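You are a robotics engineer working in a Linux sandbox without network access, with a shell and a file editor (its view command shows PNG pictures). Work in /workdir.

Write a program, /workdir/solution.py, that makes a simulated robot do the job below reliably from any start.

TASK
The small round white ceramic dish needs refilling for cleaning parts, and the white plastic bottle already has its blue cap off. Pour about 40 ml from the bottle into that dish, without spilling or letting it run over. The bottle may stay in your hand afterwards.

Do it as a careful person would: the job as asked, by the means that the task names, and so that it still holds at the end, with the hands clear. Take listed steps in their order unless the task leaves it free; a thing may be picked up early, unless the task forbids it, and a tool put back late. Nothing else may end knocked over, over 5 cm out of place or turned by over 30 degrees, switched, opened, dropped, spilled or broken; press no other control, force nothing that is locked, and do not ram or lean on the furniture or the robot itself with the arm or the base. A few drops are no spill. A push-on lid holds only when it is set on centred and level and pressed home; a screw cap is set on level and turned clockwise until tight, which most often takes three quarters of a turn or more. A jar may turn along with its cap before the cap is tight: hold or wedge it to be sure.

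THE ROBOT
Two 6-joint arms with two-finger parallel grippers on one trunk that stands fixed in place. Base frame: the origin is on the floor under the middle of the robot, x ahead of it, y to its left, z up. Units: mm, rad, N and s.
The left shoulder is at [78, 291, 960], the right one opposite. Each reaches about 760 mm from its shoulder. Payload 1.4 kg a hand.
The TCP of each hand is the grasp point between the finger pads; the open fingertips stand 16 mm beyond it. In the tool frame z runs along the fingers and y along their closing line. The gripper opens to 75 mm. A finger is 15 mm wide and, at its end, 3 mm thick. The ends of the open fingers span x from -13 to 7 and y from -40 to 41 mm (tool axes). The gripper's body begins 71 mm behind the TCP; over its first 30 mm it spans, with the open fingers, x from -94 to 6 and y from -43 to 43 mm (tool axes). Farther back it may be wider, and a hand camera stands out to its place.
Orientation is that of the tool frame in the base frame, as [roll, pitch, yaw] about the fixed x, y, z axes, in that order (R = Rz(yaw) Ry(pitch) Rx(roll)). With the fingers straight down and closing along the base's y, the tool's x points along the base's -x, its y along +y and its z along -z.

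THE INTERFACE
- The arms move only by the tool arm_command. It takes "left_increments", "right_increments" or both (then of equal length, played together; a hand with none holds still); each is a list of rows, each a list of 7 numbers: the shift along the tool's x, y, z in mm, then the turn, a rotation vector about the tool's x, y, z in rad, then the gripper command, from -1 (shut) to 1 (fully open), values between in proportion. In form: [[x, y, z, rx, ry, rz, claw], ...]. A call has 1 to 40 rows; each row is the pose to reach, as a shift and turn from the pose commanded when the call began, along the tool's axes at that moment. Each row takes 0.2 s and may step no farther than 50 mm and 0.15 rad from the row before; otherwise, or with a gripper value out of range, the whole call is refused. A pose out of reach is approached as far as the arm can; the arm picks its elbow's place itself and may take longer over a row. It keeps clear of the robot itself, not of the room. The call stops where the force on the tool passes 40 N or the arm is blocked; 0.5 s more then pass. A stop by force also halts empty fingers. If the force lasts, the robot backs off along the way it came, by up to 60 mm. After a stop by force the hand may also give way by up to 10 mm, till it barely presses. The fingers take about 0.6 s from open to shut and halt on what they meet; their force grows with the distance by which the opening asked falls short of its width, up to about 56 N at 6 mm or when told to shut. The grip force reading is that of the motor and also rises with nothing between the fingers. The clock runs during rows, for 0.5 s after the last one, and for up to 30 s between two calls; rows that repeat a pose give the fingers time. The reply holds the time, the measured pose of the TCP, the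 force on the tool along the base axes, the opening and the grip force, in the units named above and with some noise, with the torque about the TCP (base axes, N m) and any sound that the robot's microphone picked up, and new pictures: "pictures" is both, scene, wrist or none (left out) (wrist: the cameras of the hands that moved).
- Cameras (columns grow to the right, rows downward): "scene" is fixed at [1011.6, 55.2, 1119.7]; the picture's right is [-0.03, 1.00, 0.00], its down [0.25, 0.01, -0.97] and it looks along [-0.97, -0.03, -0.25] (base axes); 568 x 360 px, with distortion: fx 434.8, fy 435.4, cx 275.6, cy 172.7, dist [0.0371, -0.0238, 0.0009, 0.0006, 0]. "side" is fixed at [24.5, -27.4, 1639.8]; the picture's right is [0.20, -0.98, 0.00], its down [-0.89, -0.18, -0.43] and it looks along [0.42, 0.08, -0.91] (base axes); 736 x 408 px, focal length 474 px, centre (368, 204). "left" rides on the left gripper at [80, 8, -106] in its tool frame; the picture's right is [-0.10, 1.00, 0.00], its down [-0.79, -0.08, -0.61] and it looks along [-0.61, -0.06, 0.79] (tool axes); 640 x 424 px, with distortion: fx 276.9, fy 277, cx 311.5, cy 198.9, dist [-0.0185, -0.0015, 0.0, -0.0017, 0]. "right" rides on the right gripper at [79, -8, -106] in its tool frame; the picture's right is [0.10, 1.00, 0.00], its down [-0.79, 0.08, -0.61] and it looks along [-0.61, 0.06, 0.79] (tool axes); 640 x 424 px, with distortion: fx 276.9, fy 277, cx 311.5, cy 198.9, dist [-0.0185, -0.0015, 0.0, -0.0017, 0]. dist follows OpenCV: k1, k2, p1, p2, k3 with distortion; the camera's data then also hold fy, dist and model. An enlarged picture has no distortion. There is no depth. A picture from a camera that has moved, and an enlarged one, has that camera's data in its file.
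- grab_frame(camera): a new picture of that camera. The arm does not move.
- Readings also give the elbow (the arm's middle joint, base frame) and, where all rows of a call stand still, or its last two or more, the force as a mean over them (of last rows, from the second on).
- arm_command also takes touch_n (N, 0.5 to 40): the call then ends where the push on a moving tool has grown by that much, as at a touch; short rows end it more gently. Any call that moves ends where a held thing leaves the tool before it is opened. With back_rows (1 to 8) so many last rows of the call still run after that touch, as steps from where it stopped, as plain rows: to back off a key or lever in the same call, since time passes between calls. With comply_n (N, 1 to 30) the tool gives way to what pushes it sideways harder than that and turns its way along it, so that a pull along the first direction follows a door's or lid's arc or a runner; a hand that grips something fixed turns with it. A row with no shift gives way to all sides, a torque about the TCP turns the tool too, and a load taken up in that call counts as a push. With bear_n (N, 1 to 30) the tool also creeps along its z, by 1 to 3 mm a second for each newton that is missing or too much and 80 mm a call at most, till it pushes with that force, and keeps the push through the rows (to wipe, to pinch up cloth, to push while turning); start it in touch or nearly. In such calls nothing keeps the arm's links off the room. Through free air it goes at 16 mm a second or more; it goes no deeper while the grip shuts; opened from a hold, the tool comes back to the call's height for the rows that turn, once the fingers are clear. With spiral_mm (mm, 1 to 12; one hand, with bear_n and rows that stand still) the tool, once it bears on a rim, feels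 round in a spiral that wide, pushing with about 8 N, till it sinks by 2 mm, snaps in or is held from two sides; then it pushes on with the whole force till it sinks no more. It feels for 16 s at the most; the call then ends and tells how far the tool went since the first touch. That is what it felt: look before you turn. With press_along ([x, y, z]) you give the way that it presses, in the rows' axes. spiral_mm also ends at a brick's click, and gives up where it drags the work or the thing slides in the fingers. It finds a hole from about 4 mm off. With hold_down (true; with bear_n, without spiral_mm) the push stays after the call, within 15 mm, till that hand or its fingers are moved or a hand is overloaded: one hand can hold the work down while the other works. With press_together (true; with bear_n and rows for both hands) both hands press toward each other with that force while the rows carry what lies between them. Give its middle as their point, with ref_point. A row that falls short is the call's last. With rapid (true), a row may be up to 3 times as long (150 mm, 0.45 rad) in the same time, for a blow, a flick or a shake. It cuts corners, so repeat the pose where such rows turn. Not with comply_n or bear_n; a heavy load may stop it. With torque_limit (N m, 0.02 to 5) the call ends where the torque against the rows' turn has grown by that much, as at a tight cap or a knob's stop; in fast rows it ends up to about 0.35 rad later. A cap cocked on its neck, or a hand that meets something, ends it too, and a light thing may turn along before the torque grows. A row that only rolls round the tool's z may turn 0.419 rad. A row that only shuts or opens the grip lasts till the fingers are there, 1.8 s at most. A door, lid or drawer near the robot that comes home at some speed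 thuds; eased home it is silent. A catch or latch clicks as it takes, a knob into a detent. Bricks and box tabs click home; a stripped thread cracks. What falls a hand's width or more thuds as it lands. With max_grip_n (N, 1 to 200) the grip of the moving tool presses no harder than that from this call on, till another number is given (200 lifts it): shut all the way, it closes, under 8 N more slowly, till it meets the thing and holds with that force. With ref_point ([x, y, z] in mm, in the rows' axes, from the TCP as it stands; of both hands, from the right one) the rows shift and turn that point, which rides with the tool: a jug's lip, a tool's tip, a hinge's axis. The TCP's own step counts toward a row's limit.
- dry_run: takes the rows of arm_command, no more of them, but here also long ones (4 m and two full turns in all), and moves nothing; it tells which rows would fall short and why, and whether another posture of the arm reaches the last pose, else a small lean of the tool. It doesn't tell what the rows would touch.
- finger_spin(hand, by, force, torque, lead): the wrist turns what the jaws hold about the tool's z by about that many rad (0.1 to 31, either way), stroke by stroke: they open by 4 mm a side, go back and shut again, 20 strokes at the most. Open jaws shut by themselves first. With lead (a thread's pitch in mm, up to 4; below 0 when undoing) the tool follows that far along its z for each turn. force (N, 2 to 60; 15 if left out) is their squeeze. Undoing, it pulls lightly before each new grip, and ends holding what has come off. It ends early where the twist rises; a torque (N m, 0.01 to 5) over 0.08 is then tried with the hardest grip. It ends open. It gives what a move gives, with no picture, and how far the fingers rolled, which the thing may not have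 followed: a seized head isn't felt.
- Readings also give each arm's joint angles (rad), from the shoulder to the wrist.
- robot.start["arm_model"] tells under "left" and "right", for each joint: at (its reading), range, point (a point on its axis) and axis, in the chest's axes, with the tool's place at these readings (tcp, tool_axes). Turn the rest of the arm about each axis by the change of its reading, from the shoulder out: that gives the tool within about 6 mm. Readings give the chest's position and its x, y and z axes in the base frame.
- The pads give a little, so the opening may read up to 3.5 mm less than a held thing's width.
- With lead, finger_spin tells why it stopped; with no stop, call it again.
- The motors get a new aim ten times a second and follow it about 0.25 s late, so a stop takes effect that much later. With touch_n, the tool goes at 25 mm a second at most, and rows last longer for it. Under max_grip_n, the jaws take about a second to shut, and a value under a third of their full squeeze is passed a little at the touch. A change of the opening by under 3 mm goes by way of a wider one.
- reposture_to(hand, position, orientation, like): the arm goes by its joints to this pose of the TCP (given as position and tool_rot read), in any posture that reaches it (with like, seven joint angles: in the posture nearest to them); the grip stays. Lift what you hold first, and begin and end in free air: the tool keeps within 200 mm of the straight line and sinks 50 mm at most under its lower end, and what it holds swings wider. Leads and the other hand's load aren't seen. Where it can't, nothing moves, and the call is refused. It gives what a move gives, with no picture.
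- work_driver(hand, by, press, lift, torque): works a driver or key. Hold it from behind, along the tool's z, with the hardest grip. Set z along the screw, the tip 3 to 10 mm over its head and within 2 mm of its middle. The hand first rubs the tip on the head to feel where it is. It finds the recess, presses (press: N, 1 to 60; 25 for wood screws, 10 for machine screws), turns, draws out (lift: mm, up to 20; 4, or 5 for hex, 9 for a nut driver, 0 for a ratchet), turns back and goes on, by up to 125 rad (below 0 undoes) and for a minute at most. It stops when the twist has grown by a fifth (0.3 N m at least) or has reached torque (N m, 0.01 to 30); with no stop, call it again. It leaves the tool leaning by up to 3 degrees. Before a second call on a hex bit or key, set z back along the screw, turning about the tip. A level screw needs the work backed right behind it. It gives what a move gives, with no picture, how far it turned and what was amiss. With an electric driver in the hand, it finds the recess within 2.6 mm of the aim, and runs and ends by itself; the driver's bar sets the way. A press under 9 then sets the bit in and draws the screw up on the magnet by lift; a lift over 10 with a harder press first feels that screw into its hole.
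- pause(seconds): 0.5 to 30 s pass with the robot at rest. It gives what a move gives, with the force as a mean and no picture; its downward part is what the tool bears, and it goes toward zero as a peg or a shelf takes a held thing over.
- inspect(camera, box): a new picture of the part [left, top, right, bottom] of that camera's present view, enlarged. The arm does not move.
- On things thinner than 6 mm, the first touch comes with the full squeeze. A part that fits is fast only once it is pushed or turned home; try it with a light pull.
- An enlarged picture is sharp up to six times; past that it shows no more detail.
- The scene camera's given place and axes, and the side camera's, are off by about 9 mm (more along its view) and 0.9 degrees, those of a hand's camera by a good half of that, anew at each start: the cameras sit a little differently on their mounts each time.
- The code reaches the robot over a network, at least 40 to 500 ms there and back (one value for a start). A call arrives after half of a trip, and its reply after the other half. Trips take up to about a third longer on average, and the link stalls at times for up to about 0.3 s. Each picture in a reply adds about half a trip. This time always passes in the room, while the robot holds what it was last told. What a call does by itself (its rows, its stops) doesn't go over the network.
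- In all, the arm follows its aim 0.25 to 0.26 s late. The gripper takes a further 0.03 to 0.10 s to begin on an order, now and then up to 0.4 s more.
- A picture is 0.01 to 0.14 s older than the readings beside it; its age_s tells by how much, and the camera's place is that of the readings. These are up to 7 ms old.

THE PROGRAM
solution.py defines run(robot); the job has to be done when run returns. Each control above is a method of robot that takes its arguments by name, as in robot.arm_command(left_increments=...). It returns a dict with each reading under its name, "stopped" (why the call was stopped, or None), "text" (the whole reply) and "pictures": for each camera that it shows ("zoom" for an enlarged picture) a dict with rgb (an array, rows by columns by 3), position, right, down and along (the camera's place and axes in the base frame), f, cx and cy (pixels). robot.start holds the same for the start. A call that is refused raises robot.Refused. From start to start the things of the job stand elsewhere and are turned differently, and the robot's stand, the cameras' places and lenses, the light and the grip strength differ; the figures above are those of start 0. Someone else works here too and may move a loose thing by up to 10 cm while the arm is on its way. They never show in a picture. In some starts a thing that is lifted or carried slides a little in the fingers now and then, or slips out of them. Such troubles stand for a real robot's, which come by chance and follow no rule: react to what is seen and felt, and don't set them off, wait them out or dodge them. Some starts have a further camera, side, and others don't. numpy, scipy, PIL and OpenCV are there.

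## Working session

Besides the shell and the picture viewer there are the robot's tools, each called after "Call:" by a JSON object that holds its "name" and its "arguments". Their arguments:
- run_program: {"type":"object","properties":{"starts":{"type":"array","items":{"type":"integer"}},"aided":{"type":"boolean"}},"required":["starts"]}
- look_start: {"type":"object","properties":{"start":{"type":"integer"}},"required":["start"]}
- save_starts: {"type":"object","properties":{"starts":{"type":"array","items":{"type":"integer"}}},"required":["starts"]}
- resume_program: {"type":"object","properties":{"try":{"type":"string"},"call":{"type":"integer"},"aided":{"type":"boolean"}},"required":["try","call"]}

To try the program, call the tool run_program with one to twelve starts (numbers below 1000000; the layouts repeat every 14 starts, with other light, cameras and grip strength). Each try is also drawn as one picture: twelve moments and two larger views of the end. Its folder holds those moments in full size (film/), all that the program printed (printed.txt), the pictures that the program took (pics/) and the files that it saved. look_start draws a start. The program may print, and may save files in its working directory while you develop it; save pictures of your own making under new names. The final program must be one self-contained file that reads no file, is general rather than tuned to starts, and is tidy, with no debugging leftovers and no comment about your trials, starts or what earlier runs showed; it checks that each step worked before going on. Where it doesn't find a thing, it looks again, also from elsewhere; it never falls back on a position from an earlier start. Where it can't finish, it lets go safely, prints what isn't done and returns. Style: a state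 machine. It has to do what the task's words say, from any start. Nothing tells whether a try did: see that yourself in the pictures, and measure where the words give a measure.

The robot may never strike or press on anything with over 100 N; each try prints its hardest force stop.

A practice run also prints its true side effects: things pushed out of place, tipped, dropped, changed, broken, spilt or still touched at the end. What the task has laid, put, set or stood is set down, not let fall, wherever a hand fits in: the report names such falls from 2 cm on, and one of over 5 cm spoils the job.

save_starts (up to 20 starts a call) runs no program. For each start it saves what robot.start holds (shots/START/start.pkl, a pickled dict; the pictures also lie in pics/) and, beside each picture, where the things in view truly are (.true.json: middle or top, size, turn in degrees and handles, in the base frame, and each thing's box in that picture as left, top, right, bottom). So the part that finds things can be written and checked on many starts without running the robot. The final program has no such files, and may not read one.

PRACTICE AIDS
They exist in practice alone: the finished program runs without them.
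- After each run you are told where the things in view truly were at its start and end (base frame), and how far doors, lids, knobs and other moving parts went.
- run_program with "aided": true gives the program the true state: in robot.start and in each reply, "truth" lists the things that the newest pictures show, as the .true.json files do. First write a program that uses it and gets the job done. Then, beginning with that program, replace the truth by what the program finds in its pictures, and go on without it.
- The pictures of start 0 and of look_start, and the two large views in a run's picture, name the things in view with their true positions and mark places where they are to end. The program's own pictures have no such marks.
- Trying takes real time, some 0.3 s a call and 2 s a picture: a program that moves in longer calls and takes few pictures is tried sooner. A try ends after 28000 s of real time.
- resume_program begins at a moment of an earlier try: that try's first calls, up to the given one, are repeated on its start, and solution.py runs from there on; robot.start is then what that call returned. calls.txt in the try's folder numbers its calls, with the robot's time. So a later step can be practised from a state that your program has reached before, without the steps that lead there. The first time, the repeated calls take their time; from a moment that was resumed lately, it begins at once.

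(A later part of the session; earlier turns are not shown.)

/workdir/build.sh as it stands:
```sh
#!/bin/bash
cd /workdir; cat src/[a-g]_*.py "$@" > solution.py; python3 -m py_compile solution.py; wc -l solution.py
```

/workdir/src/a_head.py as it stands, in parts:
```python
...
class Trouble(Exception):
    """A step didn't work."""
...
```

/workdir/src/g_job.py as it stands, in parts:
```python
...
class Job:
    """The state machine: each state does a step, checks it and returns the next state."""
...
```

```bash
cd /workdir; cat src/g_job.py; cat dev/log.py
```

```text
# ---------------------------------------------------------------- the job

TARGET, TOLERANCE = 40, 3   # ml
FIRST_DOSE = 25             # ml; the rest is poured once this has been gauged
FLOW_TILT = 82 * DEGREE     # the liquid reaches the lip
ML_PER_RAD = 4.9 / DEGREE
GRIP_FORCE = 30
HIGHEST_GRIP = 82           # the bottle's shoulder begins above
SURE = .66                  # share of a free outline that has to match
SURE_IN_PART = .42          # the same where fingers may be in front of it
MAX_TROUBLES = 8


class Job:
    """The state machine: each state does a step, checks it and returns the next state."""

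    def __init__(self, robot):
        self.robot = robot
        self.arms = [Arm(robot, "left"), Arm(robot, "right")]
        self.fixed = [Camera(robot, name) for name in ("scene", "side")
                      if name in robot.start["pictures"]]
        self.bottle = self.dish = self.plan = None
        self.hold = None            # how the bottle sits in the hand, while it does
        self.azimuth = 0            # from which it was taken
        self.replans = 0            # how often a new plan may yet be made with it in the hand
        self.lift = CARRY_LIFT
        self.dose_tilt = None       # of the last dose under the present plan
        self.poured, self.gauged = 0, False
        self.failed = []            # the plan in force at each trouble
        self.ending = False

    def run(self):
        state = self.prepare
        while state and len(self.failed) < MAX_TROUBLES + 4:
            try:
                state = state()
            except (Trouble, self.robot.Refused) as trouble:
                print(f"Trouble in step {state.__name__}: {trouble}.")
                self.failed.append(self.plan)
                self.ending |= len(self.failed) >= MAX_TROUBLES
                state = self.recover
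        self.report()

    # ------------------------------------------------------------ states

    def prepare(self):
        for arm in self.arms:
            arm.camera.calibrate(arm.tool, arm.opening)
        return self.look

    def look(self):
        self.dish = self.find(DISH)
        if not self.hold:
            self.bottle = self.find(BOTTLE)
        return self.choose

    def choose(self):
        parts = [(self.plan.pourer, self.plan.watcher)] if self.hold else [self.arms, self.arms[::-1]]
        options = [plan for arms in parts for plan in plans(*arms, self.bottle, self.dish, self.hold)]
        if not options:
            raise Trouble("there is no way to reach the bottle and the dish")
        self.plan = max(options, key=lambda plan: plan.score - sum(
            .15 + .25 * (abs(old.pour.heading - plan.pour.heading) < .1)
            for old in self.failed if old and old.pourer is plan.pourer))
        return self.watch

    def watch(self):
        arm = self.plan.watcher
        arm.camera.unlevel()
        arm.claw = SHUT
        arm.swing(self.plan.lookout)
        self.dish = arm.camera.level(arm.camera.sight(DISH, self.dish, (45, 70), .1, SURE))
        return self.carry if self.hold else self.reach

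    def reach(self):
        arm = self.plan.pourer
        arm.claw = OPEN
        arm.swing(self.plan.hover)
        for step, terms in enumerate([((55, 70), .1, SURE), ((20, 30), .05, SURE_IN_PART),
                                      ((10, 20), .03, SURE_IN_PART)], 1):
            self.bottle = arm.camera.sight(BOTTLE, self.bottle, *terms).pose
            arm.reach(approach(self.bottle, self.plan.grasp)[step], 80)
        return self.grasp

    def grasp(self):
        arm = self.plan.pourer
        for slack in (5, 7, 10):
            self.bottle = arm.camera.sight(BOTTLE, self.bottle, (10, 20), .03, SURE_IN_PART).pose
            hold = hold_of(arm.tool, self.bottle)
            if not differ(hold, self.plan.hold, slack, .2):
                break
            arm.reach(approach(self.bottle, self.plan.grasp)[-1], 80)
        else:
            raise Trouble("the bottle is not between the fingers")
        arm.grip(SHUT, max_grip_n=GRIP_FORCE)
        if not self.gripped():
            raise Trouble("the fingers have not closed on the bottle")
        self.hold, self.azimuth, self.replans = hold, self.plan.grasp.azimuth, 2
        arm.reach(Tool(arm.tool.position + UP * 50, arm.tool.rotation), 70, 8)
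        self.check_hold()
        return self.carry

    def carry(self):
        arm = self.plan.pourer
        self.check_dish()
        self.lift, self.dose_tilt = CARRY_LIFT, None
        too_high = self.bottle.foot[2] - TABLE      # the hand read so where the bottle stood
        arm.reach(self.pose_at(0, CARRY_LIFT + too_high), 120, 8)
        arm.aim = self.pose_at(0, CARRY_LIFT)
        self.check_dish()
        return self.align

    def align(self):
        """Tilts the bottle over the dish and finds, from several sightings, where it truly is."""
        arm, camera, sightings = self.plan.pourer, self.plan.watcher.camera, []
        for stage in (RESTING, NEARER, READY):
            self.tip(*stage)
            self.check_hold()
            if sightings:
                arm.take_bearings()
            view, expected = camera.view(), held_bottle(arm.aim, self.hold)
            self.check_dish(view)
            seen = camera.sight(HeldBottle(arm.aim, expected), expected,
                                (10, 30) if sightings else (30, 60), .08, SURE, view).pose
            sightings.append((arm.tool, seen))
            arm.misreading = np.median([misreading(tool, self.hold, seen) for tool, seen in sightings], 0)
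            arm.take_bearings()
        if self.poured:
            self.tip(*RESTING)
            return self.gauge
        return self.pour

    def pour(self):
        """Tips the bottle so far that a dose runs out, and back."""
        arm, wanted = self.plan.pourer, TARGET if self.poured else FIRST_DOSE
        tilt = FLOW_TILT + wanted / ML_PER_RAD
        if self.dose_tilt:
            tilt = self.dose_tilt + (wanted - self.poured) / ML_PER_RAD
        if tilt > MAX_TILT + 2 * DEGREE:
            return self.finish
        if self.poured:
            self.tip(*READY)
            self.check_hold()
            self.check_dish()
            arm.take_bearings()
        arm.rehearse([self.pose_at(tilt, 0), self.pose_at(MAX_TILT, 0)])
        self.poured, self.gauged, self.dose_tilt = wanted, False, tilt
        self.tip(tilt, 0, spin=.14, rest=20)
        self.tip(*RESTING)
        return self.gauge

    def gauge(self):
        """Reads the level once it has settled. If none shows, the tilt has to tell the amount."""
        for _ in range(3):
            self.robot.pause(seconds=3)
            sighting = self.check_dish()
            volume = volume_in(sighting.picture, sighting.pose)
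            if volume is not None:
                self.poured, self.gauged = volume, True
                break
        return self.finish if self.poured > TARGET - TOLERANCE else self.pour

    def finish(self):
        self.ending = True
        self.tip(0, CARRY_LIFT)
        if not self.gripped():
            raise Trouble("the bottle has slipped")
        return None if self.poured > TARGET - TOLERANCE else self.set_down

    def recover(self):
        """Gets the bottle upright, and keeps it in the hand for a new plan if it sits well."""
        if self.hold and self.tilt() > NEARER[0]:
            self.tip(*RESTING, rest=15)
        if self.hold and self.tilt() > .4:
            self.tip(0, CARRY_LIFT)
        if not self.hold or not self.gripped():
            return self.withdraw
        self.replans -= 1
        if self.ending or self.replans < 0 or self.hold.position[2] > HIGHEST_GRIP:
            return self.set_down
        return self.look

    def set_down(self):
        """Stands the bottle where it came from, or beside that if the dish is near there now."""
        arm = self.plan.pourer
        away = (self.bottle.foot - self.dish.foot) * [1, 1, 0]
        foot = self.bottle.foot + unit(away) * max(0, 90 - norm(away))
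        frame = rotation_between(UP, self.bottle.axis) @ turn(UP, self.azimuth)
        standing = Tool(foot + frame @ self.hold.position, frame @ self.hold.rotation)
        for height in (50, 10):
            arm.reach(Tool(standing.position + UP * height, standing.rotation), 100)
        self.hold = None
        arm.follow([Tool(standing.position - UP * 3, standing.rotation)], 20, rest=3)
        return self.withdraw

    def withdraw(self):
        """Lets go and takes both arms back the way they came."""
        self.hold = None
        if self.plan:
            self.plan.pourer.grip(OPEN)
            self.plan.pourer.go_home()
            self.plan.watcher.go_home()
        return None if self.ending else self.look

    # ------------------------------------------------------------ their steps

    def find(self, shape):
        """Where a thing stands, from the first camera that shows it."""
        for camera in self.viewpoints():
            view = camera.view()
            for guess in search(view, shape):
                sighting = camera.measure(shape, guess, 12, .08, view)
                foot = sighting.pose.foot if camera in self.fixed else stood_up(sighting)[1]
                if sighting.quality > SURE and abs(foot[2] - TABLE) < 35:
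                    return Pose(np.append(foot[:2], TABLE), UP)
        raise Trouble(f"the {shape.name} is not to be seen")

    def viewpoints(self):
        """The cameras as they are, then the empty hands' from several places over the bench."""
        if self.hold:
            yield self.plan.watcher.camera
        yield from self.fixed
        for inward, arm in product((.55, 0), [] if self.hold else self.arms):
            azimuth = -inward * np.sign(arm.pivots[0, 1])
            place = np.append(arm.pivots[0, :2], TABLE) + turn(UP, azimuth) @ [300, 0, 280]
            joints, _ = arm.trace([Tool(place[None], pointing([azimuth], 70 * DEGREE))])
            arm.claw = OPEN
            arm.swing(joints[0, 0])
            yield arm.camera
            yield from self.fixed

    def gripped(self):
        return abs(self.plan.pourer.opening - 2 * BOTTLE.radius) < 6

    def check_dish(self, view=None):
        sighting = self.plan.watcher.camera.sight(DISH, self.dish, (4, 20), .01, SURE, view)
        self.dish = Pose(sighting.pose.foot, UP)
        return sighting

    def check_hold(self):
        """Measures how the bottle sits in the fingers, as it may have slid."""
        arm = self.plan.pourer
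        if not self.gripped():
            raise Trouble("the bottle has slipped")
        with suppress(Trouble):
            expected = held_bottle(arm.tool, self.hold)
            hold = hold_of(arm.tool, arm.camera.sight(BOTTLE, expected, (10, 22), .12, SURE_IN_PART).pose)
            if differ(hold, self.hold, 1.5, DEGREE):
                self.hold = hold
        if differ(self.hold, self.plan.hold, 14, 12 * DEGREE):
            raise Trouble("the bottle has slid in the fingers")

    def tilt(self):
        return tilt_of(held_bottle(self.plan.pourer.aim, self.hold))

    def pose_at(self, tilt, lift):
        return pouring(self.dish, self.plan.pour, self.hold, tilt, lift)

    def tip(self, tilt, lift, spin=.4, rest=1):
        """Tilts the bottle. Any lifting comes first, as the hand sags when it turns back."""
        shares = np.linspace(0, 1, 2 + int(abs(tilt - self.tilt()) / .06))[1:]
        tilts = np.interp(shares, [0, 1], [self.tilt(), tilt])
        lifts = np.interp(shares, [0, .1 if lift > self.lift else 1], [self.lift, lift])
        self.lift = lift
        self.plan.pourer.follow(list(map(self.pose_at, tilts, lifts)), 120, spin, rest)

    def report(self):
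        if self.poured <= TARGET - TOLERANCE:
            print(f"Not done: about {self.poured:.0f} of {TARGET} ml are poured into the dish.")
        elif self.gauged:
            print(f"Done: the dish holds about {self.poured:.0f} ml.")
        else:
            print(f"Poured about {TARGET} ml by the bottle's tilt; the level could not be checked.")


def run(robot):
    Job(robot).run()


# ======== DEV ========
import time,json,pickle,builtins
LOG=open('log.txt','w')
def print(*a,show=None):
    builtins.print(*a,file=LOG,flush=True)
    if show or (show is None and not str(a[0]).startswith(('[','==','   h'))): builtins.print(*a)
np.set_printoptions(suppress=True,precision=1,linewidth=220)
class Spy:
    def __init__(s,robot): s.r=robot; s.start=robot.start; s.truth={}; s.n=0; s.time=0; s.eat(robot.start)
    def eat(s,r):
        for t in r.get('truth') or []: s.truth[t['name']]=t
        s.time=r.get('time',s.time); s.last=r
    def __getattr__(s,k):
        if k=='Refused': return s.r.Refused
        def call(**kw):
            r=getattr(s.r,k)(**kw); s.n+=1; s.eat(r)
            for key in r:
                if 'out of reach' in key or 'fall short' in key: print('   SHORT',key,r[key],r.get('left_joint angles'),r.get('right_joint angles'))
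            return r
        return call
def tr(name):
    t=SPY.truth.get(name)
    return '' if not t else f"{[int(v) for v in t['centre']]} {t.get('tilt')}"
def overlay(pic,shape,pose,name):
    im=pic.rgb.astype(np.uint8)[...,::-1].copy()
    for u in pic.project(shape.outline(pose,pic.eye,3)[0]): cv2.circle(im,tuple(int(x) for x in np.round(u*16)),16,(0,0,255),-1,cv2.LINE_AA,4)
    cv2.imwrite(name,im)
_fit=fit
def fit(pic,shape,pose):
    fit.pic=pic; return _fit(pic,shape,pose)
_measure=Camera.measure
def measure(s,shape,guess,*a,**k):
    t=time.process_time(); fit.pic=None
    res=_measure(s,shape,guess,*a,**k); pose,q,_=res
    print(f'[{SPY.n} {SPY.time:.0f}s] {s.name} {shape.name} q={q:.2f} mid',shape.middle(pose),'d',shape.middle(pose)-shape.middle(guess),'tilt %.1f dax %.1f'%(tilt_of(pose)/DEGREE,np.arccos(min(1,pose.axis@guess.axis))/DEGREE),'|',tr({'dish':'cleaning dish','bottle':'alcohol bottle'}[shape.name]))
    if fit.pic is not None: overlay(fit.pic,shape,pose,f'o{SPY.n:03d}.jpg')
    return res
Camera.measure=measure
def logged(name):
    f=getattr(Job,name)
    def g(s,*a,**k):
        print(f'== {name} [{SPY.n} {SPY.time:.0f}s]'); r=f(s,*a,**k)
        if name=='choose':
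            p=s.plan; print('[ plan',p.pourer.name,'%.2f'%p.score,'grasp',p.grasp and np.degrees(p.grasp[:2]),'pour',np.degrees(p.pour[:2]),round(p.pour.lift,1),p.lookout)
        if name=='gauge': print('[  GAUGE %.1f ml'%s.poured,np.round(volume_in.last,3).tolist(),'at %.1f'%((s.dose_tilt or 0)/DEGREE))
        if name=='check_hold': print('   hold',s.hold.position,np.degrees(rotation_vector(s.hold.rotation@pointing(0,0).T)),s.plan.pourer.opening)
        return r
    g.__name__=name; setattr(Job,name,g)
_cal=Camera.calibrate
def cal(s,*a):
    _cal(s,*a); print('[ mount',s.name,s.mount)
Camera.calibrate=cal
for n in ['look','choose','watch','reach','grasp','check_hold','carry','align','pour','gauge','finish','recover','set_down','withdraw']:
    if hasattr(Job,n): logged(n)
_tip=Job.tip
def tip(s,tilt,lift,spin=.4,rest=1):
    _tip(s,tilt,lift,spin,rest)
    if rest==20:
        a=s.plan.pourer; aim=a.aim; a.take_bearings(); b=held_bottle(a.aim,s.hold); d=a.aim.position-aim.position; a.aim=aim
        print('[ DOSE asked %.1f read %.1f'%(tilt/DEGREE,tilt_of(b)/DEGREE),d,'mis',a.misreading[0],a.misreading[1]/DEGREE,'mid',BOTTLE.middle(b))
Job.tip=tip
def run(robot):
    global SPY
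    SPY=Spy(robot); job=Job(SPY); job.run()
    if 'after' in globals(): after(job)
```

```bash
cd /workdir; cat > dev/fault.py <<'EOF'


# ======== FAULTS (software only) ========
def inject(name, when):
    f=getattr(Job,name); count=[0]
    def g(s,*a,**k):
        count[0]+=1
        if when(s,count[0]): raise Trouble('injected %d'%count[0])
        return f(s,*a,**k)
    g.__name__=name; setattr(Job,name,g)
EOF
cat > dev/f1.py <<'EOF'
inject('pour', lambda s,n: n in (2,))
_rec=Job.recover
def rec(s):
    s.replans=0
    return _rec(s)
rec.__name__='recover'; Job.recover=rec
EOF
./build.sh dev/log.py dev/fault.py dev/f1.py; cat dev/summ.py; ls runs | tail -3
```

```text
1130 solution.py
import sys,re,glob
for d in sorted(glob.glob(f'/workdir/runs/{sys.argv[1]}_start*'),key=lambda d:int(d.split('start')[1])):
    L=open(d+'/log.txt').read().splitlines(); pl=[l for l in L if l.startswith('[ plan')]
    p=pl[-1].split()[2] if pl else ''; w={'left':'right','right':'left','':''}[p]
    q=lambda c,n:[float(m[1]) for l in L if (m:=re.search(f'{c} {n} q=([\\d.]+)',l))]
    f=lambda v:'%.2f-%.2f'%(min(v),max(v)) if v else '-'
    print(d.split('/')[-1],re.sub(r'\s+',' ',pl[-1][7:].split('] ')[0]+'] '+pl[-1].split('] ')[1]+']') if pl else '','| own',f(q(p,'bottle')),'watch',f(q(w,'bottle')),'dish',f(q(w,'dish')),'|',' '.join(re.sub(r'.*GAUGE ([\d.]+) ml \[([\d.]+).* at ',r'\1(\2)@',l) for l in L if 'GAUGE' in l),'read',*[l.split()[5] for l in L if 'DOSE' in l])
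020_start42
020_start43
020_start44
```

Call:
{"name": "run_program", "arguments": {"starts": [20,29,38,39], "aided": true}}

```text
start 20: the program ran to its end; ended at 395 s after 216 calls; force stops 0; side effects: none; picture: runs/021_start20/film.png
truly, at the start (base frame, mm): alcohol bottle middle [692.0, -28.0, 841.0], turned -62.0 degrees; cleaning dish middle [605.0, 30.0, 794.0], turned 166.0 degrees
truly, at the end (base frame, mm): alcohol bottle middle [627.0, -40.0, 896.0], turned -31.0 degrees; cleaning dish middle [605.0, 30.0, 794.0], turned 166.0 degrees; alcohol bottle cap middle [650.0, 220.0, 787.0], turned 90.0 degrees; orange right-turning propeller middle [861.0, -42.0, 783.0], turned -134.0 degrees; capacitor middle [871.0, -151.0, 790.0], turned -170.0 degrees; orange left-turning propeller middle [876.0, 100.0, 783.0], turned -171.0 degrees; spare battery connector middle [913.0, -153.0, 784.0], turned 131.0 degrees; purple battery plug middle [939.0, -150.0, 784.0], turned 96.0 degrees; battery lead middle [926.0, -211.0, 790.0]; battery lead middle [934.0, -211.0, 790.0]; green left-turning propeller middle [965.0, 9.0, 783.0], turned 152.0 degrees; purple flight battery middle [920.0, -295.0, 795.0], turned -92.0 degrees; white parts tray middle [1026.0, 224.0, 797.0], turned 92.0 degrees; green right-turning propeller middle [1047.0, -87.0, 783.0], turned 115.0 degrees
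truly, parts that move: arm switch turns from -16 (shut) to 16 (open) degrees: -16 at the start, -16 to -16 on the way, -16 at the end; transmitter model wheel turns from 0 (shut) to 360 (open) degrees: -0 at the start, -0 to -0 on the way, -0 at the end; beeper switch turns from -16 (shut) to 16 (open) degrees: -16 at the start, -16 to -16 on the way, -16 at the end; throttle stick turns from -24 (shut) to 24 (open) degrees: -24 at the start, -24 to -24 on the way, -24 at the end
Trouble in step pour: injected 2.
   SHORT right hand out of reach, approached as far as the arm can row 1 (row 1: the arm is stretched; short by 10.0 mm and 0.017 rad) [0.112, 0.838, 0.0, 1.056, 0.572, 0.625, -1.648] [0.403, 1.347, 0.0, 0.298, 0.489, 1.566, -0.019]
Trouble in step set_down: the right arm stopped: out of reach.
Trouble in step grasp: the left arm stopped: stopped in row 4 (left hand): the held thing left the tool; the commanded pose is now the measured one.
Trouble in step grasp: the right arm stopped: stopped in row 5 (right hand): the held thing left the tool; the commanded pose is now the measured one.
   SHORT right hand out of reach, approached as far as the arm can row 3 (row 3: the arm is stretched; short by 8.0 mm and 0.0 rad) [0.105, 0.815, 0.0, 1.094, 0.557, 0.625, -1.653] [0.41, 1.436, 0.0, 0.304, 0.504, 1.564, -0.035]
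Trouble in step reach: the right arm stopped: out of reach.
   SHORT right hand out of reach, approached as far as the arm can row 7 (row 7: the arm is stretched; short by 10.0 mm and 0.0 rad) [0.105, 0.815, 0.0, 1.094, 0.557, 0.625, -1.653] [0.41, 1.194, 0.0, 0.323, 0.705, 1.562, -0.035]
Done: the dish holds about 42 ml.

start 29: the program ran to its end; ended at 337 s after 169 calls; force stops 0; side effects: none; picture: runs/021_start29/film.png
truly, at the start (base frame, mm): alcohol bottle middle [500.0, 27.0, 841.0], turned 103.0 degrees; cleaning dish middle [408.0, -65.0, 794.0], turned 172.0 degrees; alcohol bottle cap middle [400.0, 170.0, 787.0], turned 90.0 degrees; capacitor middle [621.0, -201.0, 790.0], turned -170.0 degrees; orange right-turning propeller middle [611.0, -92.0, 783.0], turned -134.0 degrees; spare battery connector middle [663.0, -203.0, 784.0], turned 131.0 degrees
truly, at the end (base frame, mm): alcohol bottle middle [332.0, -51.0, 889.0], turned 88.0 degrees; cleaning dish middle [408.0, -65.0, 794.0], turned 172.0 degrees; alcohol bottle cap middle [400.0, 170.0, 787.0], turned 90.0 degrees; orange right-turning propeller middle [611.0, -92.0, 783.0], turned -134.0 degrees; orange left-turning propeller middle [626.0, 50.0, 783.0], turned -171.0 degrees; capacitor middle [621.0, -201.0, 790.0], turned -170.0 degrees; spare battery connector middle [663.0, -203.0, 784.0], turned 131.0 degrees; purple battery plug middle [689.0, -201.0, 784.0], turned 96.0 degrees; green left-turning propeller middle [715.0, -42.0, 783.0], turned 152.0 degrees; battery lead middle [676.0, -261.0, 790.0]; battery lead middle [683.0, -261.0, 790.0]
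truly, parts that move: charger start key slides from 0 (shut) to 2 (open) mm: -0 at the start, -0 to -0 on the way, -0 at the end; transmitter model wheel turns from 0 (shut) to 360 (open) degrees: -0 at the start, -0 to -0 on the way, -0 at the end; beeper switch turns from -16 (shut) to 16 (open) degrees: -16 at the start, -16 to -16 on the way, -16 at the end; arm switch turns from -16 (shut) to 16 (open) degrees: -16 at the start, -16 to -16 on the way, -16 at the end; roll stick turns from 0 (shut) to 22 (open) degrees: -0 at the start, -0 to -0 on the way, -0 at the end
Trouble in step pour: injected 2.
Trouble in step watch: the right camera doesn't show the dish where it should be.
Trouble in step watch: the right camera doesn't show the dish where it should be.
Trouble in step watch: the right camera doesn't show the dish where it should be.
Done: the dish holds about 42 ml.

start 38: the program ran to its end; ended at 519 s after 280 calls; force stops 0; side effects: none; picture: runs/021_start38/film.png
truly, at the start (base frame, mm): alcohol bottle middle [512.0, 82.0, 841.0], turned 130.0 degrees; cleaning dish middle [483.0, -110.0, 794.0], turned 115.0 degrees; alcohol bottle cap middle [450.0, 170.0, 787.0], turned 90.0 degrees
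truly, at the end (base frame, mm): alcohol bottle middle [530.0, -52.0, 894.0], turned 93.0 degrees; cleaning dish middle [483.0, -110.0, 794.0], turned 115.0 degrees; capacitor middle [671.0, -201.0, 790.0], turned -170.0 degrees; orange right-turning propeller middle [661.0, -92.0, 783.0], turned -134.0 degrees; spare battery connector middle [713.0, -203.0, 784.0], turned 131.0 degrees; battery lead middle [726.0, -261.0, 790.0]; battery lead middle [734.0, -261.0, 790.0]; purple battery plug middle [739.0, -201.0, 784.0], turned 96.0 degrees; orange left-turning propeller middle [676.0, 50.0, 783.0], turned -171.0 degrees; purple flight battery middle [720.0, -345.0, 795.0], turned -92.0 degrees; purple standoff middle [755.0, -204.0, 783.0], turned 90.0 degrees; alcohol bottle cap middle [450.0, 170.0, 787.0], turned 90.0 degrees; green left-turning propeller middle [765.0, -41.0, 783.0], turned 152.0 degrees; charger start key middle [820.0, -365.0, 828.0], slid to -0.0 (shut 0.0, open 2.0); battery checker middle [845.0, -268.0, 793.0], turned 90.0 degrees; battery charger plug middle [652.0, -510.0, 828.0], turned 90.0 degrees
truly, parts that move: charger start key slides from 0 (shut) to 2 (open) mm: -0 at the start, -0 to -0 on the way, -0 at the end; transmitter model wheel turns from 0 (shut) to 360 (open) degrees: -0 at the start, -0 to -0 on the way, -0 at the end; arm switch turns from -16 (shut) to 16 (open) degrees: -16 at the start, -16 to -16 on the way, -16 at the end; beeper switch turns from -16 (shut) to 16 (open) degrees: -16 at the start, -16 to -16 on the way, -16 at the end; roll stick turns from 0 (shut) to 22 (open) degrees: -0 at the start, -0 to -0 on the way, -0 at the end
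Trouble in step grasp: the bottle has slipped.
Trouble in step pour: injected 2.
Trouble in step align: the left camera doesn't show the bottle where it should be.
Trouble in step grasp: the bottle has slipped.
Trouble in step align: the left camera doesn't show the bottle where it should be.
Done: the dish holds about 43 ml.

start 39: the program ran to its end; ended at 204 s after 126 calls; force stops 0; side effects: none; picture: runs/021_start39/film.png
truly, at the start (base frame, mm): alcohol bottle middle [474.0, 8.0, 841.0], turned 50.0 degrees; cleaning dish middle [477.0, -130.0, 794.0], turned -47.0 degrees; alcohol bottle cap middle [450.0, 120.0, 787.0], turned 90.0 degrees
truly, at the end (base frame, mm): alcohol bottle middle [529.0, -78.0, 890.0], turned 5.0 degrees; cleaning dish middle [477.0, -130.0, 794.0], turned -47.0 degrees; capacitor middle [671.0, -251.0, 790.0], turned -170.0 degrees; orange right-turning propeller middle [661.0, -142.0, 783.0], turned -134.0 degrees; orange left-turning propeller middle [676.0, 0.0, 783.0], turned -171.0 degrees; spare battery connector middle [713.0, -253.0, 784.0], turned 131.0 degrees; battery lead middle [726.0, -311.0, 790.0]; purple battery plug middle [739.0, -251.0, 784.0], turned 96.0 degrees; battery lead middle [734.0, -311.0, 790.0]; alcohol bottle cap middle [450.0, 120.0, 787.0], turned 90.0 degrees; purple standoff middle [755.0, -254.0, 783.0], turned 90.0 degrees; purple flight battery middle [720.0, -395.0, 795.0], turned -92.0 degrees; green left-turning propeller middle [765.0, -91.0, 783.0], turned 152.0 degrees; green right-turning propeller middle [847.0, -187.0, 783.0], turned 115.0 degrees; battery checker middle [845.0, -318.0, 793.0], turned 90.0 degrees; arm switch middle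 [874.0, -79.0, 854.0], turned to -16.0 degrees (shut -16.0, open 16.0)
truly, parts that move: charger mode switch turns from -18 (shut) to 18 (open) degrees: -18 at the start, -18 to -18 on the way, -18 at the end; arm switch turns from -16 (shut) to 16 (open) degrees: -16 at the start, -16 to -16 on the way, -16 at the end; transmitter model wheel turns from 0 (shut) to 360 (open) degrees: -0 at the start, -0 to -0 on the way, -0 at the end
Trouble in step pour: injected 2.
Done: the dish holds about 43 ml.
```

```bash
cd /workdir; grep -v '^\[ mount' runs/021_start20/log.txt | cut -c1-170 | sed -n '/injected/,$p' | head -150
```

```text
Trouble in step pour: injected 2.
== recover [60 91s]
== set_down [61 96s]
   SHORT right hand out of reach, approached as far as the arm can row 1 (row 1: the arm is stretched; short by 10.0 mm and 0.017 rad) [0.112, 0.838, 0.0, 1.056, 0.572, 0
Trouble in step set_down: the right arm stopped: out of reach.
== recover [64 100s]
== set_down [64 100s]
== withdraw [71 109s]
== look [75 124s]
[77 124s] scene dish q=0.96 mid [587.6  35.2 796.5] d [2.6 2.7 2.5] tilt 0.7 dax 0.7 | [605, 30, 794] 0
[79 124s] scene bottle q=0.96 mid [673.1 -22.7 844.1] d [3.1 2.3 2.8] tilt 0.4 dax 0.4 | [690, -27, 841] 0
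== choose [79 124s]
[ plan left -2.36 grasp [-7.7 23. ] pour [-131.7   60. ] 11.5 [ 0.1  0.7  1.2  0.3  0.8 -1.3]
== watch [79 124s]
[82 143s] right dish q=0.88 mid [607.   28.7 782.7] d [ 19.5  -6.5 -11.3] tilt 2.1 dax 2.1 | [605, 30, 794] 0
== reach [82 143s]
[85 147s] left bottle q=0.78 mid [697.3 -35.2 864.4] d [ 24.4 -12.9  23.1] tilt 2.8 dax 2.8 | [690, -27, 841] 0
[89 151s] left bottle q=0.60 mid [690.3 -32.7 865.1] d [-7.   2.6  0.7] tilt 0.6 dax 2.2 | [690, -27, 841] 0
[93 154s] left bottle q=0.66 mid [689.4 -33.3 862.6] d [-0.9 -0.6 -2.6] tilt 2.6 dax 2.0 | [690, -27, 841] 0
== grasp [94 157s]
[95 157s] left bottle q=0.72 mid [688.1 -34.  860.8] d [-1.3 -0.7 -1.7] tilt 3.2 dax 0.6 | [690, -27, 841] 0
Trouble in step grasp: the left arm stopped: stopped in row 4 (left hand): the held thing left the tool; the commanded pose is now the measured one.
== recover [98 165s]
== withdraw [98 165s]
== look [101 177s]
[103 177s] scene dish q=0.94 mid [587.6  35.2 796.5] d [2.6 2.7 2.5] tilt 0.7 dax 0.7 | [605, 30, 794] 0
[105 177s] scene bottle q=0.96 mid [681.5 -19.8 844.4] d [4.  2.7 3.1] tilt 0.4 dax 0.4 | [698, -24, 841] 0
== choose [105 177s]
[ plan right -2.16 grasp [24.3 23. ] pour [107.4 -60. ] 11.5 [ 0.1  0.8  1.1  0.6  0.6 -1.7]
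== watch [105 177s]
[108 204s] left dish q=0.92 mid [621.2  26.2 798.1] d [33.8 -8.9  4.1] tilt 5.8 dax 5.8 | [605, 30, 794] 0
== reach [108 204s]
[111 208s] right bottle q=0.84 mid [700.3 -31.6 826.6] d [ 19.1 -12.2 -14.7] tilt 4.0 dax 4.0 | [698, -24, 841] 0
[115 213s] right bottle q=0.63 mid [705.9 -27.8 827.1] d [5.7 3.8 0.5] tilt 3.5 dax 0.5 | [698, -24, 841] 0
[119 216s] right bottle q=0.54 mid [707.5 -25.4 831.1] d [1.6 2.5 4.1] tilt 6.5 dax 2.9 | [698, -24, 841] 0
== grasp [121 219s]
[122 219s] right bottle q=0.62 mid [707.7 -21.9 832.8] d [0.2 3.4 1.7] tilt 2.6 dax 3.9 | [698, -24, 841] 0
[126 223s] right bottle q=0.63 mid [707.5 -23.1 832.8] d [-0.2 -1.2  0. ] tilt 2.7 dax 0.1 | [698, -24, 841] 0
Trouble in step grasp: the right arm stopped: stopped in row 5 (right hand): the held thing left the tool; the commanded pose is now the measured one.
== recover [128 230s]
== withdraw [128 230s]
== look [132 245s]
[134 245s] scene dish q=0.95 mid [587.6  35.2 796.5] d [2.6 2.7 2.5] tilt 0.7 dax 0.7 | [605, 30, 794] 0
[136 245s] scene bottle q=0.97 mid [679.9 -12.8 844.1] d [2.4 2.2 2.8] tilt 0.4 dax 0.4 | [697, -17, 841] 0
== choose [136 245s]
[ plan right -1.70 grasp [24.9 30. ] pour [122.4 -60. ] 14.5 [ 0.1  0.8  1.1  0.6  0.6 -1.7]
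== watch [136 245s]
[139 270s] left dish q=0.92 mid [620.9  26.8 797.6] d [33.5 -8.3  3.6] tilt 5.8 dax 5.8 | [605, 30, 794] 0
== reach [139 270s]
[142 274s] right bottle q=0.87 mid [698.4 -24.  828.1] d [ 18.8 -11.6 -13.2] tilt 4.0 dax 4.0 | [697, -17, 841] 0
[146 278s] right bottle q=0.61 mid [704.2 -20.3 829.5] d [5.8 3.8 1.4] tilt 8.3 dax 4.3 | [697, -17, 841] 0
[151 282s] right bottle q=0.55 mid [704.5 -16.1 833.1] d [0.4 4.2 3.6] tilt 6.7 dax 1.7 | [697, -17, 841] 0
   SHORT right hand out of reach, approached as far as the arm can row 3 (row 3: the arm is stretched; short by 8.0 mm and 0.0 rad) [0.105, 0.815, 0.0, 1.094, 0.557, 0.62
Trouble in step reach: the right arm stopped: out of reach.
== recover [152 284s]
== withdraw [152 284s]
   SHORT right hand out of reach, approached as far as the arm can row 7 (row 7: the arm is stretched; short by 10.0 mm and 0.0 rad) [0.105, 0.815, 0.0, 1.094, 0.557, 0.6
== look [156 299s]
[158 299s] scene dish q=0.95 mid [587.6  35.2 796.5] d [2.6 2.7 2.5] tilt 0.7 dax 0.7 | [605, 30, 794] 0
[160 299s] scene bottle q=0.96 mid [679.9 -12.8 844.1] d [2.4 2.2 2.8] tilt 0.4 dax 0.4 | [697, -17, 841] 0
== choose [160 299s]
[ plan right -2.16 grasp [24.9 23. ] pour [107.4 -60. ] 11.5 [ 0.1  0.8  1.1  0.6  0.6 -1.7]
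== watch [160 299s]
[163 327s] left dish q=0.92 mid [621.6  26.6 798.1] d [34.2 -8.6  4.1] tilt 5.7 dax 5.7 | [605, 30, 794] 0
== reach [163 327s]
[166 331s] right bottle q=0.85 mid [698.6 -25.6 826.9] d [ 19.  -13.1 -14.4] tilt 4.0 dax 4.0 | [697, -17, 841] 0
[170 336s] right bottle q=0.71 mid [703.3 -19.7 826.9] d [ 4.7  5.9 -0. ] tilt 2.8 dax 1.3 | [697, -17, 841] 0
[174 339s] right bottle q=0.62 mid [706.3 -14.8 830.3] d [3.  4.9 3.4] tilt 2.1 dax 0.7 | [697, -17, 841] 0
== grasp [176 342s]
[177 342s] right bottle q=0.60 mid [706.  -15.2 832.1] d [-0.3 -0.4  1.8] tilt 2.6 dax 0.5 | [697, -17, 841] 0
== check_hold [180 350s]
[181 350s] right bottle q=0.64 mid [704.1 -13.7 876.2] d [-0.2  0.9 -1.7] tilt 3.3 dax 0.7 | [695, -14, 885] 1
   hold [ 2.2 -0.7 75.1] [-0.5 22.7 -0.1] 41.9
== carry [181 350s]
[183 350s] left dish q=0.91 mid [605.3  22.7 794.3] d [ 0.  -0.6  0.3] tilt 0.0 dax 0.0 | [605, 30, 794] 0
[186 353s] left dish q=0.92 mid [605.3  22.6 794.2] d [ 0.1 -0.  -0. ] tilt 0.0 dax 0.0 | [605, 30, 794] 0
== align [186 353s]
== check_hold [187 358s]
[188 358s] right bottle q=0.67 mid [625.2 -29.9 891.2] d [0.1 0.3 0.7] tilt 57.6 dax 0.5 | [617, -28, 897] 56
   hold [ 2.2 -0.7 75.1] [-0.5 22.7 -0.1] 41.9
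[190 358s] left dish q=0.92 mid [605.3  22.6 794.3] d [-0.1 -0.   0. ] tilt 0.0 dax 0.0 | [605, 30, 794] 0
[191 358s] left bottle q=0.83 mid [616.8 -37.5 897.7] d [-5.6 -5.8 16.1] tilt 55.3 dax 4.0 | [617, -28, 897] 56
== check_hold [192 361s]
[193 361s] right bottle q=0.74 mid [629.3 -22.4 853.2] d [-0.3  0.5  0.5] tilt 67.4 dax 0.6 | [621, -21, 858] 65
   hold [ 2.2 -0.7 75.1] [-0.5 22.7 -0.1] 41.9
[195 361s] left dish q=0.90 mid [605.3  22.6 794.2] d [ 0.  0. -0.] tilt 0.0 dax 0.0 | [605, 30, 794] 0
[196 361s] left bottle q=0.81 mid [621.  -30.8 857.7] d [-0.4 -0.5 -2.1] tilt 65.1 dax 0.6 | [621, -21, 858] 65
== check_hold [197 364s]
[198 364s] right bottle q=0.71 mid [631.8 -21.5 840.6] d [-0.3  0.5  0.2] tilt 74.0 dax 0.5 | [624, -21, 845] 72
   hold [ 2.2 -0.7 75.1] [-0.5 22.7 -0.1] 41.9
[200 364s] left dish q=0.89 mid [605.3  22.9 794. ] d [ 0.   0.3 -0.2] tilt 0.0 dax 0.0 | [605, 30, 794] 0
[201 364s] left bottle q=0.86 mid [623.3 -30.6 844. ] d [-0.4 -0.9 -2.4] tilt 72.0 dax 0.7 | [624, -21, 845] 72
== gauge [202 368s]
[205 372s] left dish q=0.90 mid [605.3  22.8 794.1] d [-0.  -0.1  0. ] tilt 0.0 dax 0.0 | [605, 30, 794] 0
[  GAUGE 27.7 ml [0.063, 12.4] at 0.0
== pour [205 372s]
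== check_hold [206 374s]
[207 374s] right bottle q=0.70 mid [630.1 -21.8 837.9] d [-0.1  0.6  0.4] tilt 74.4 dax 0.5 | [622, -22, 842] 72
   hold [ 2.2 -0.7 75.1] [-0.5 22.7 -0.1] 41.9
[209 374s] left dish q=0.89 mid [605.3  22.8 794. ] d [-0.  0. -0.] tilt 0.0 dax 0.0 | [605, 30, 794] 0
[ DOSE asked 90.2 read 90.0 [2.7 1.7 2.8] mis [-8.9 -8.2  5.4] [2.  0.1 1.1] mid [624.3 -27.2 857.4]
== gauge [212 386s]
[215 390s] left dish q=0.94 mid [604.9  22.5 794.1] d [-0.4 -0.3  0. ] tilt 0.0 dax 0.0 | [605, 30, 794] 0
[  GAUGE 41.9 ml [0.06, 16.9] at 90.2
== finish [215 390s]
Done: the dish holds about 42 ml.
```

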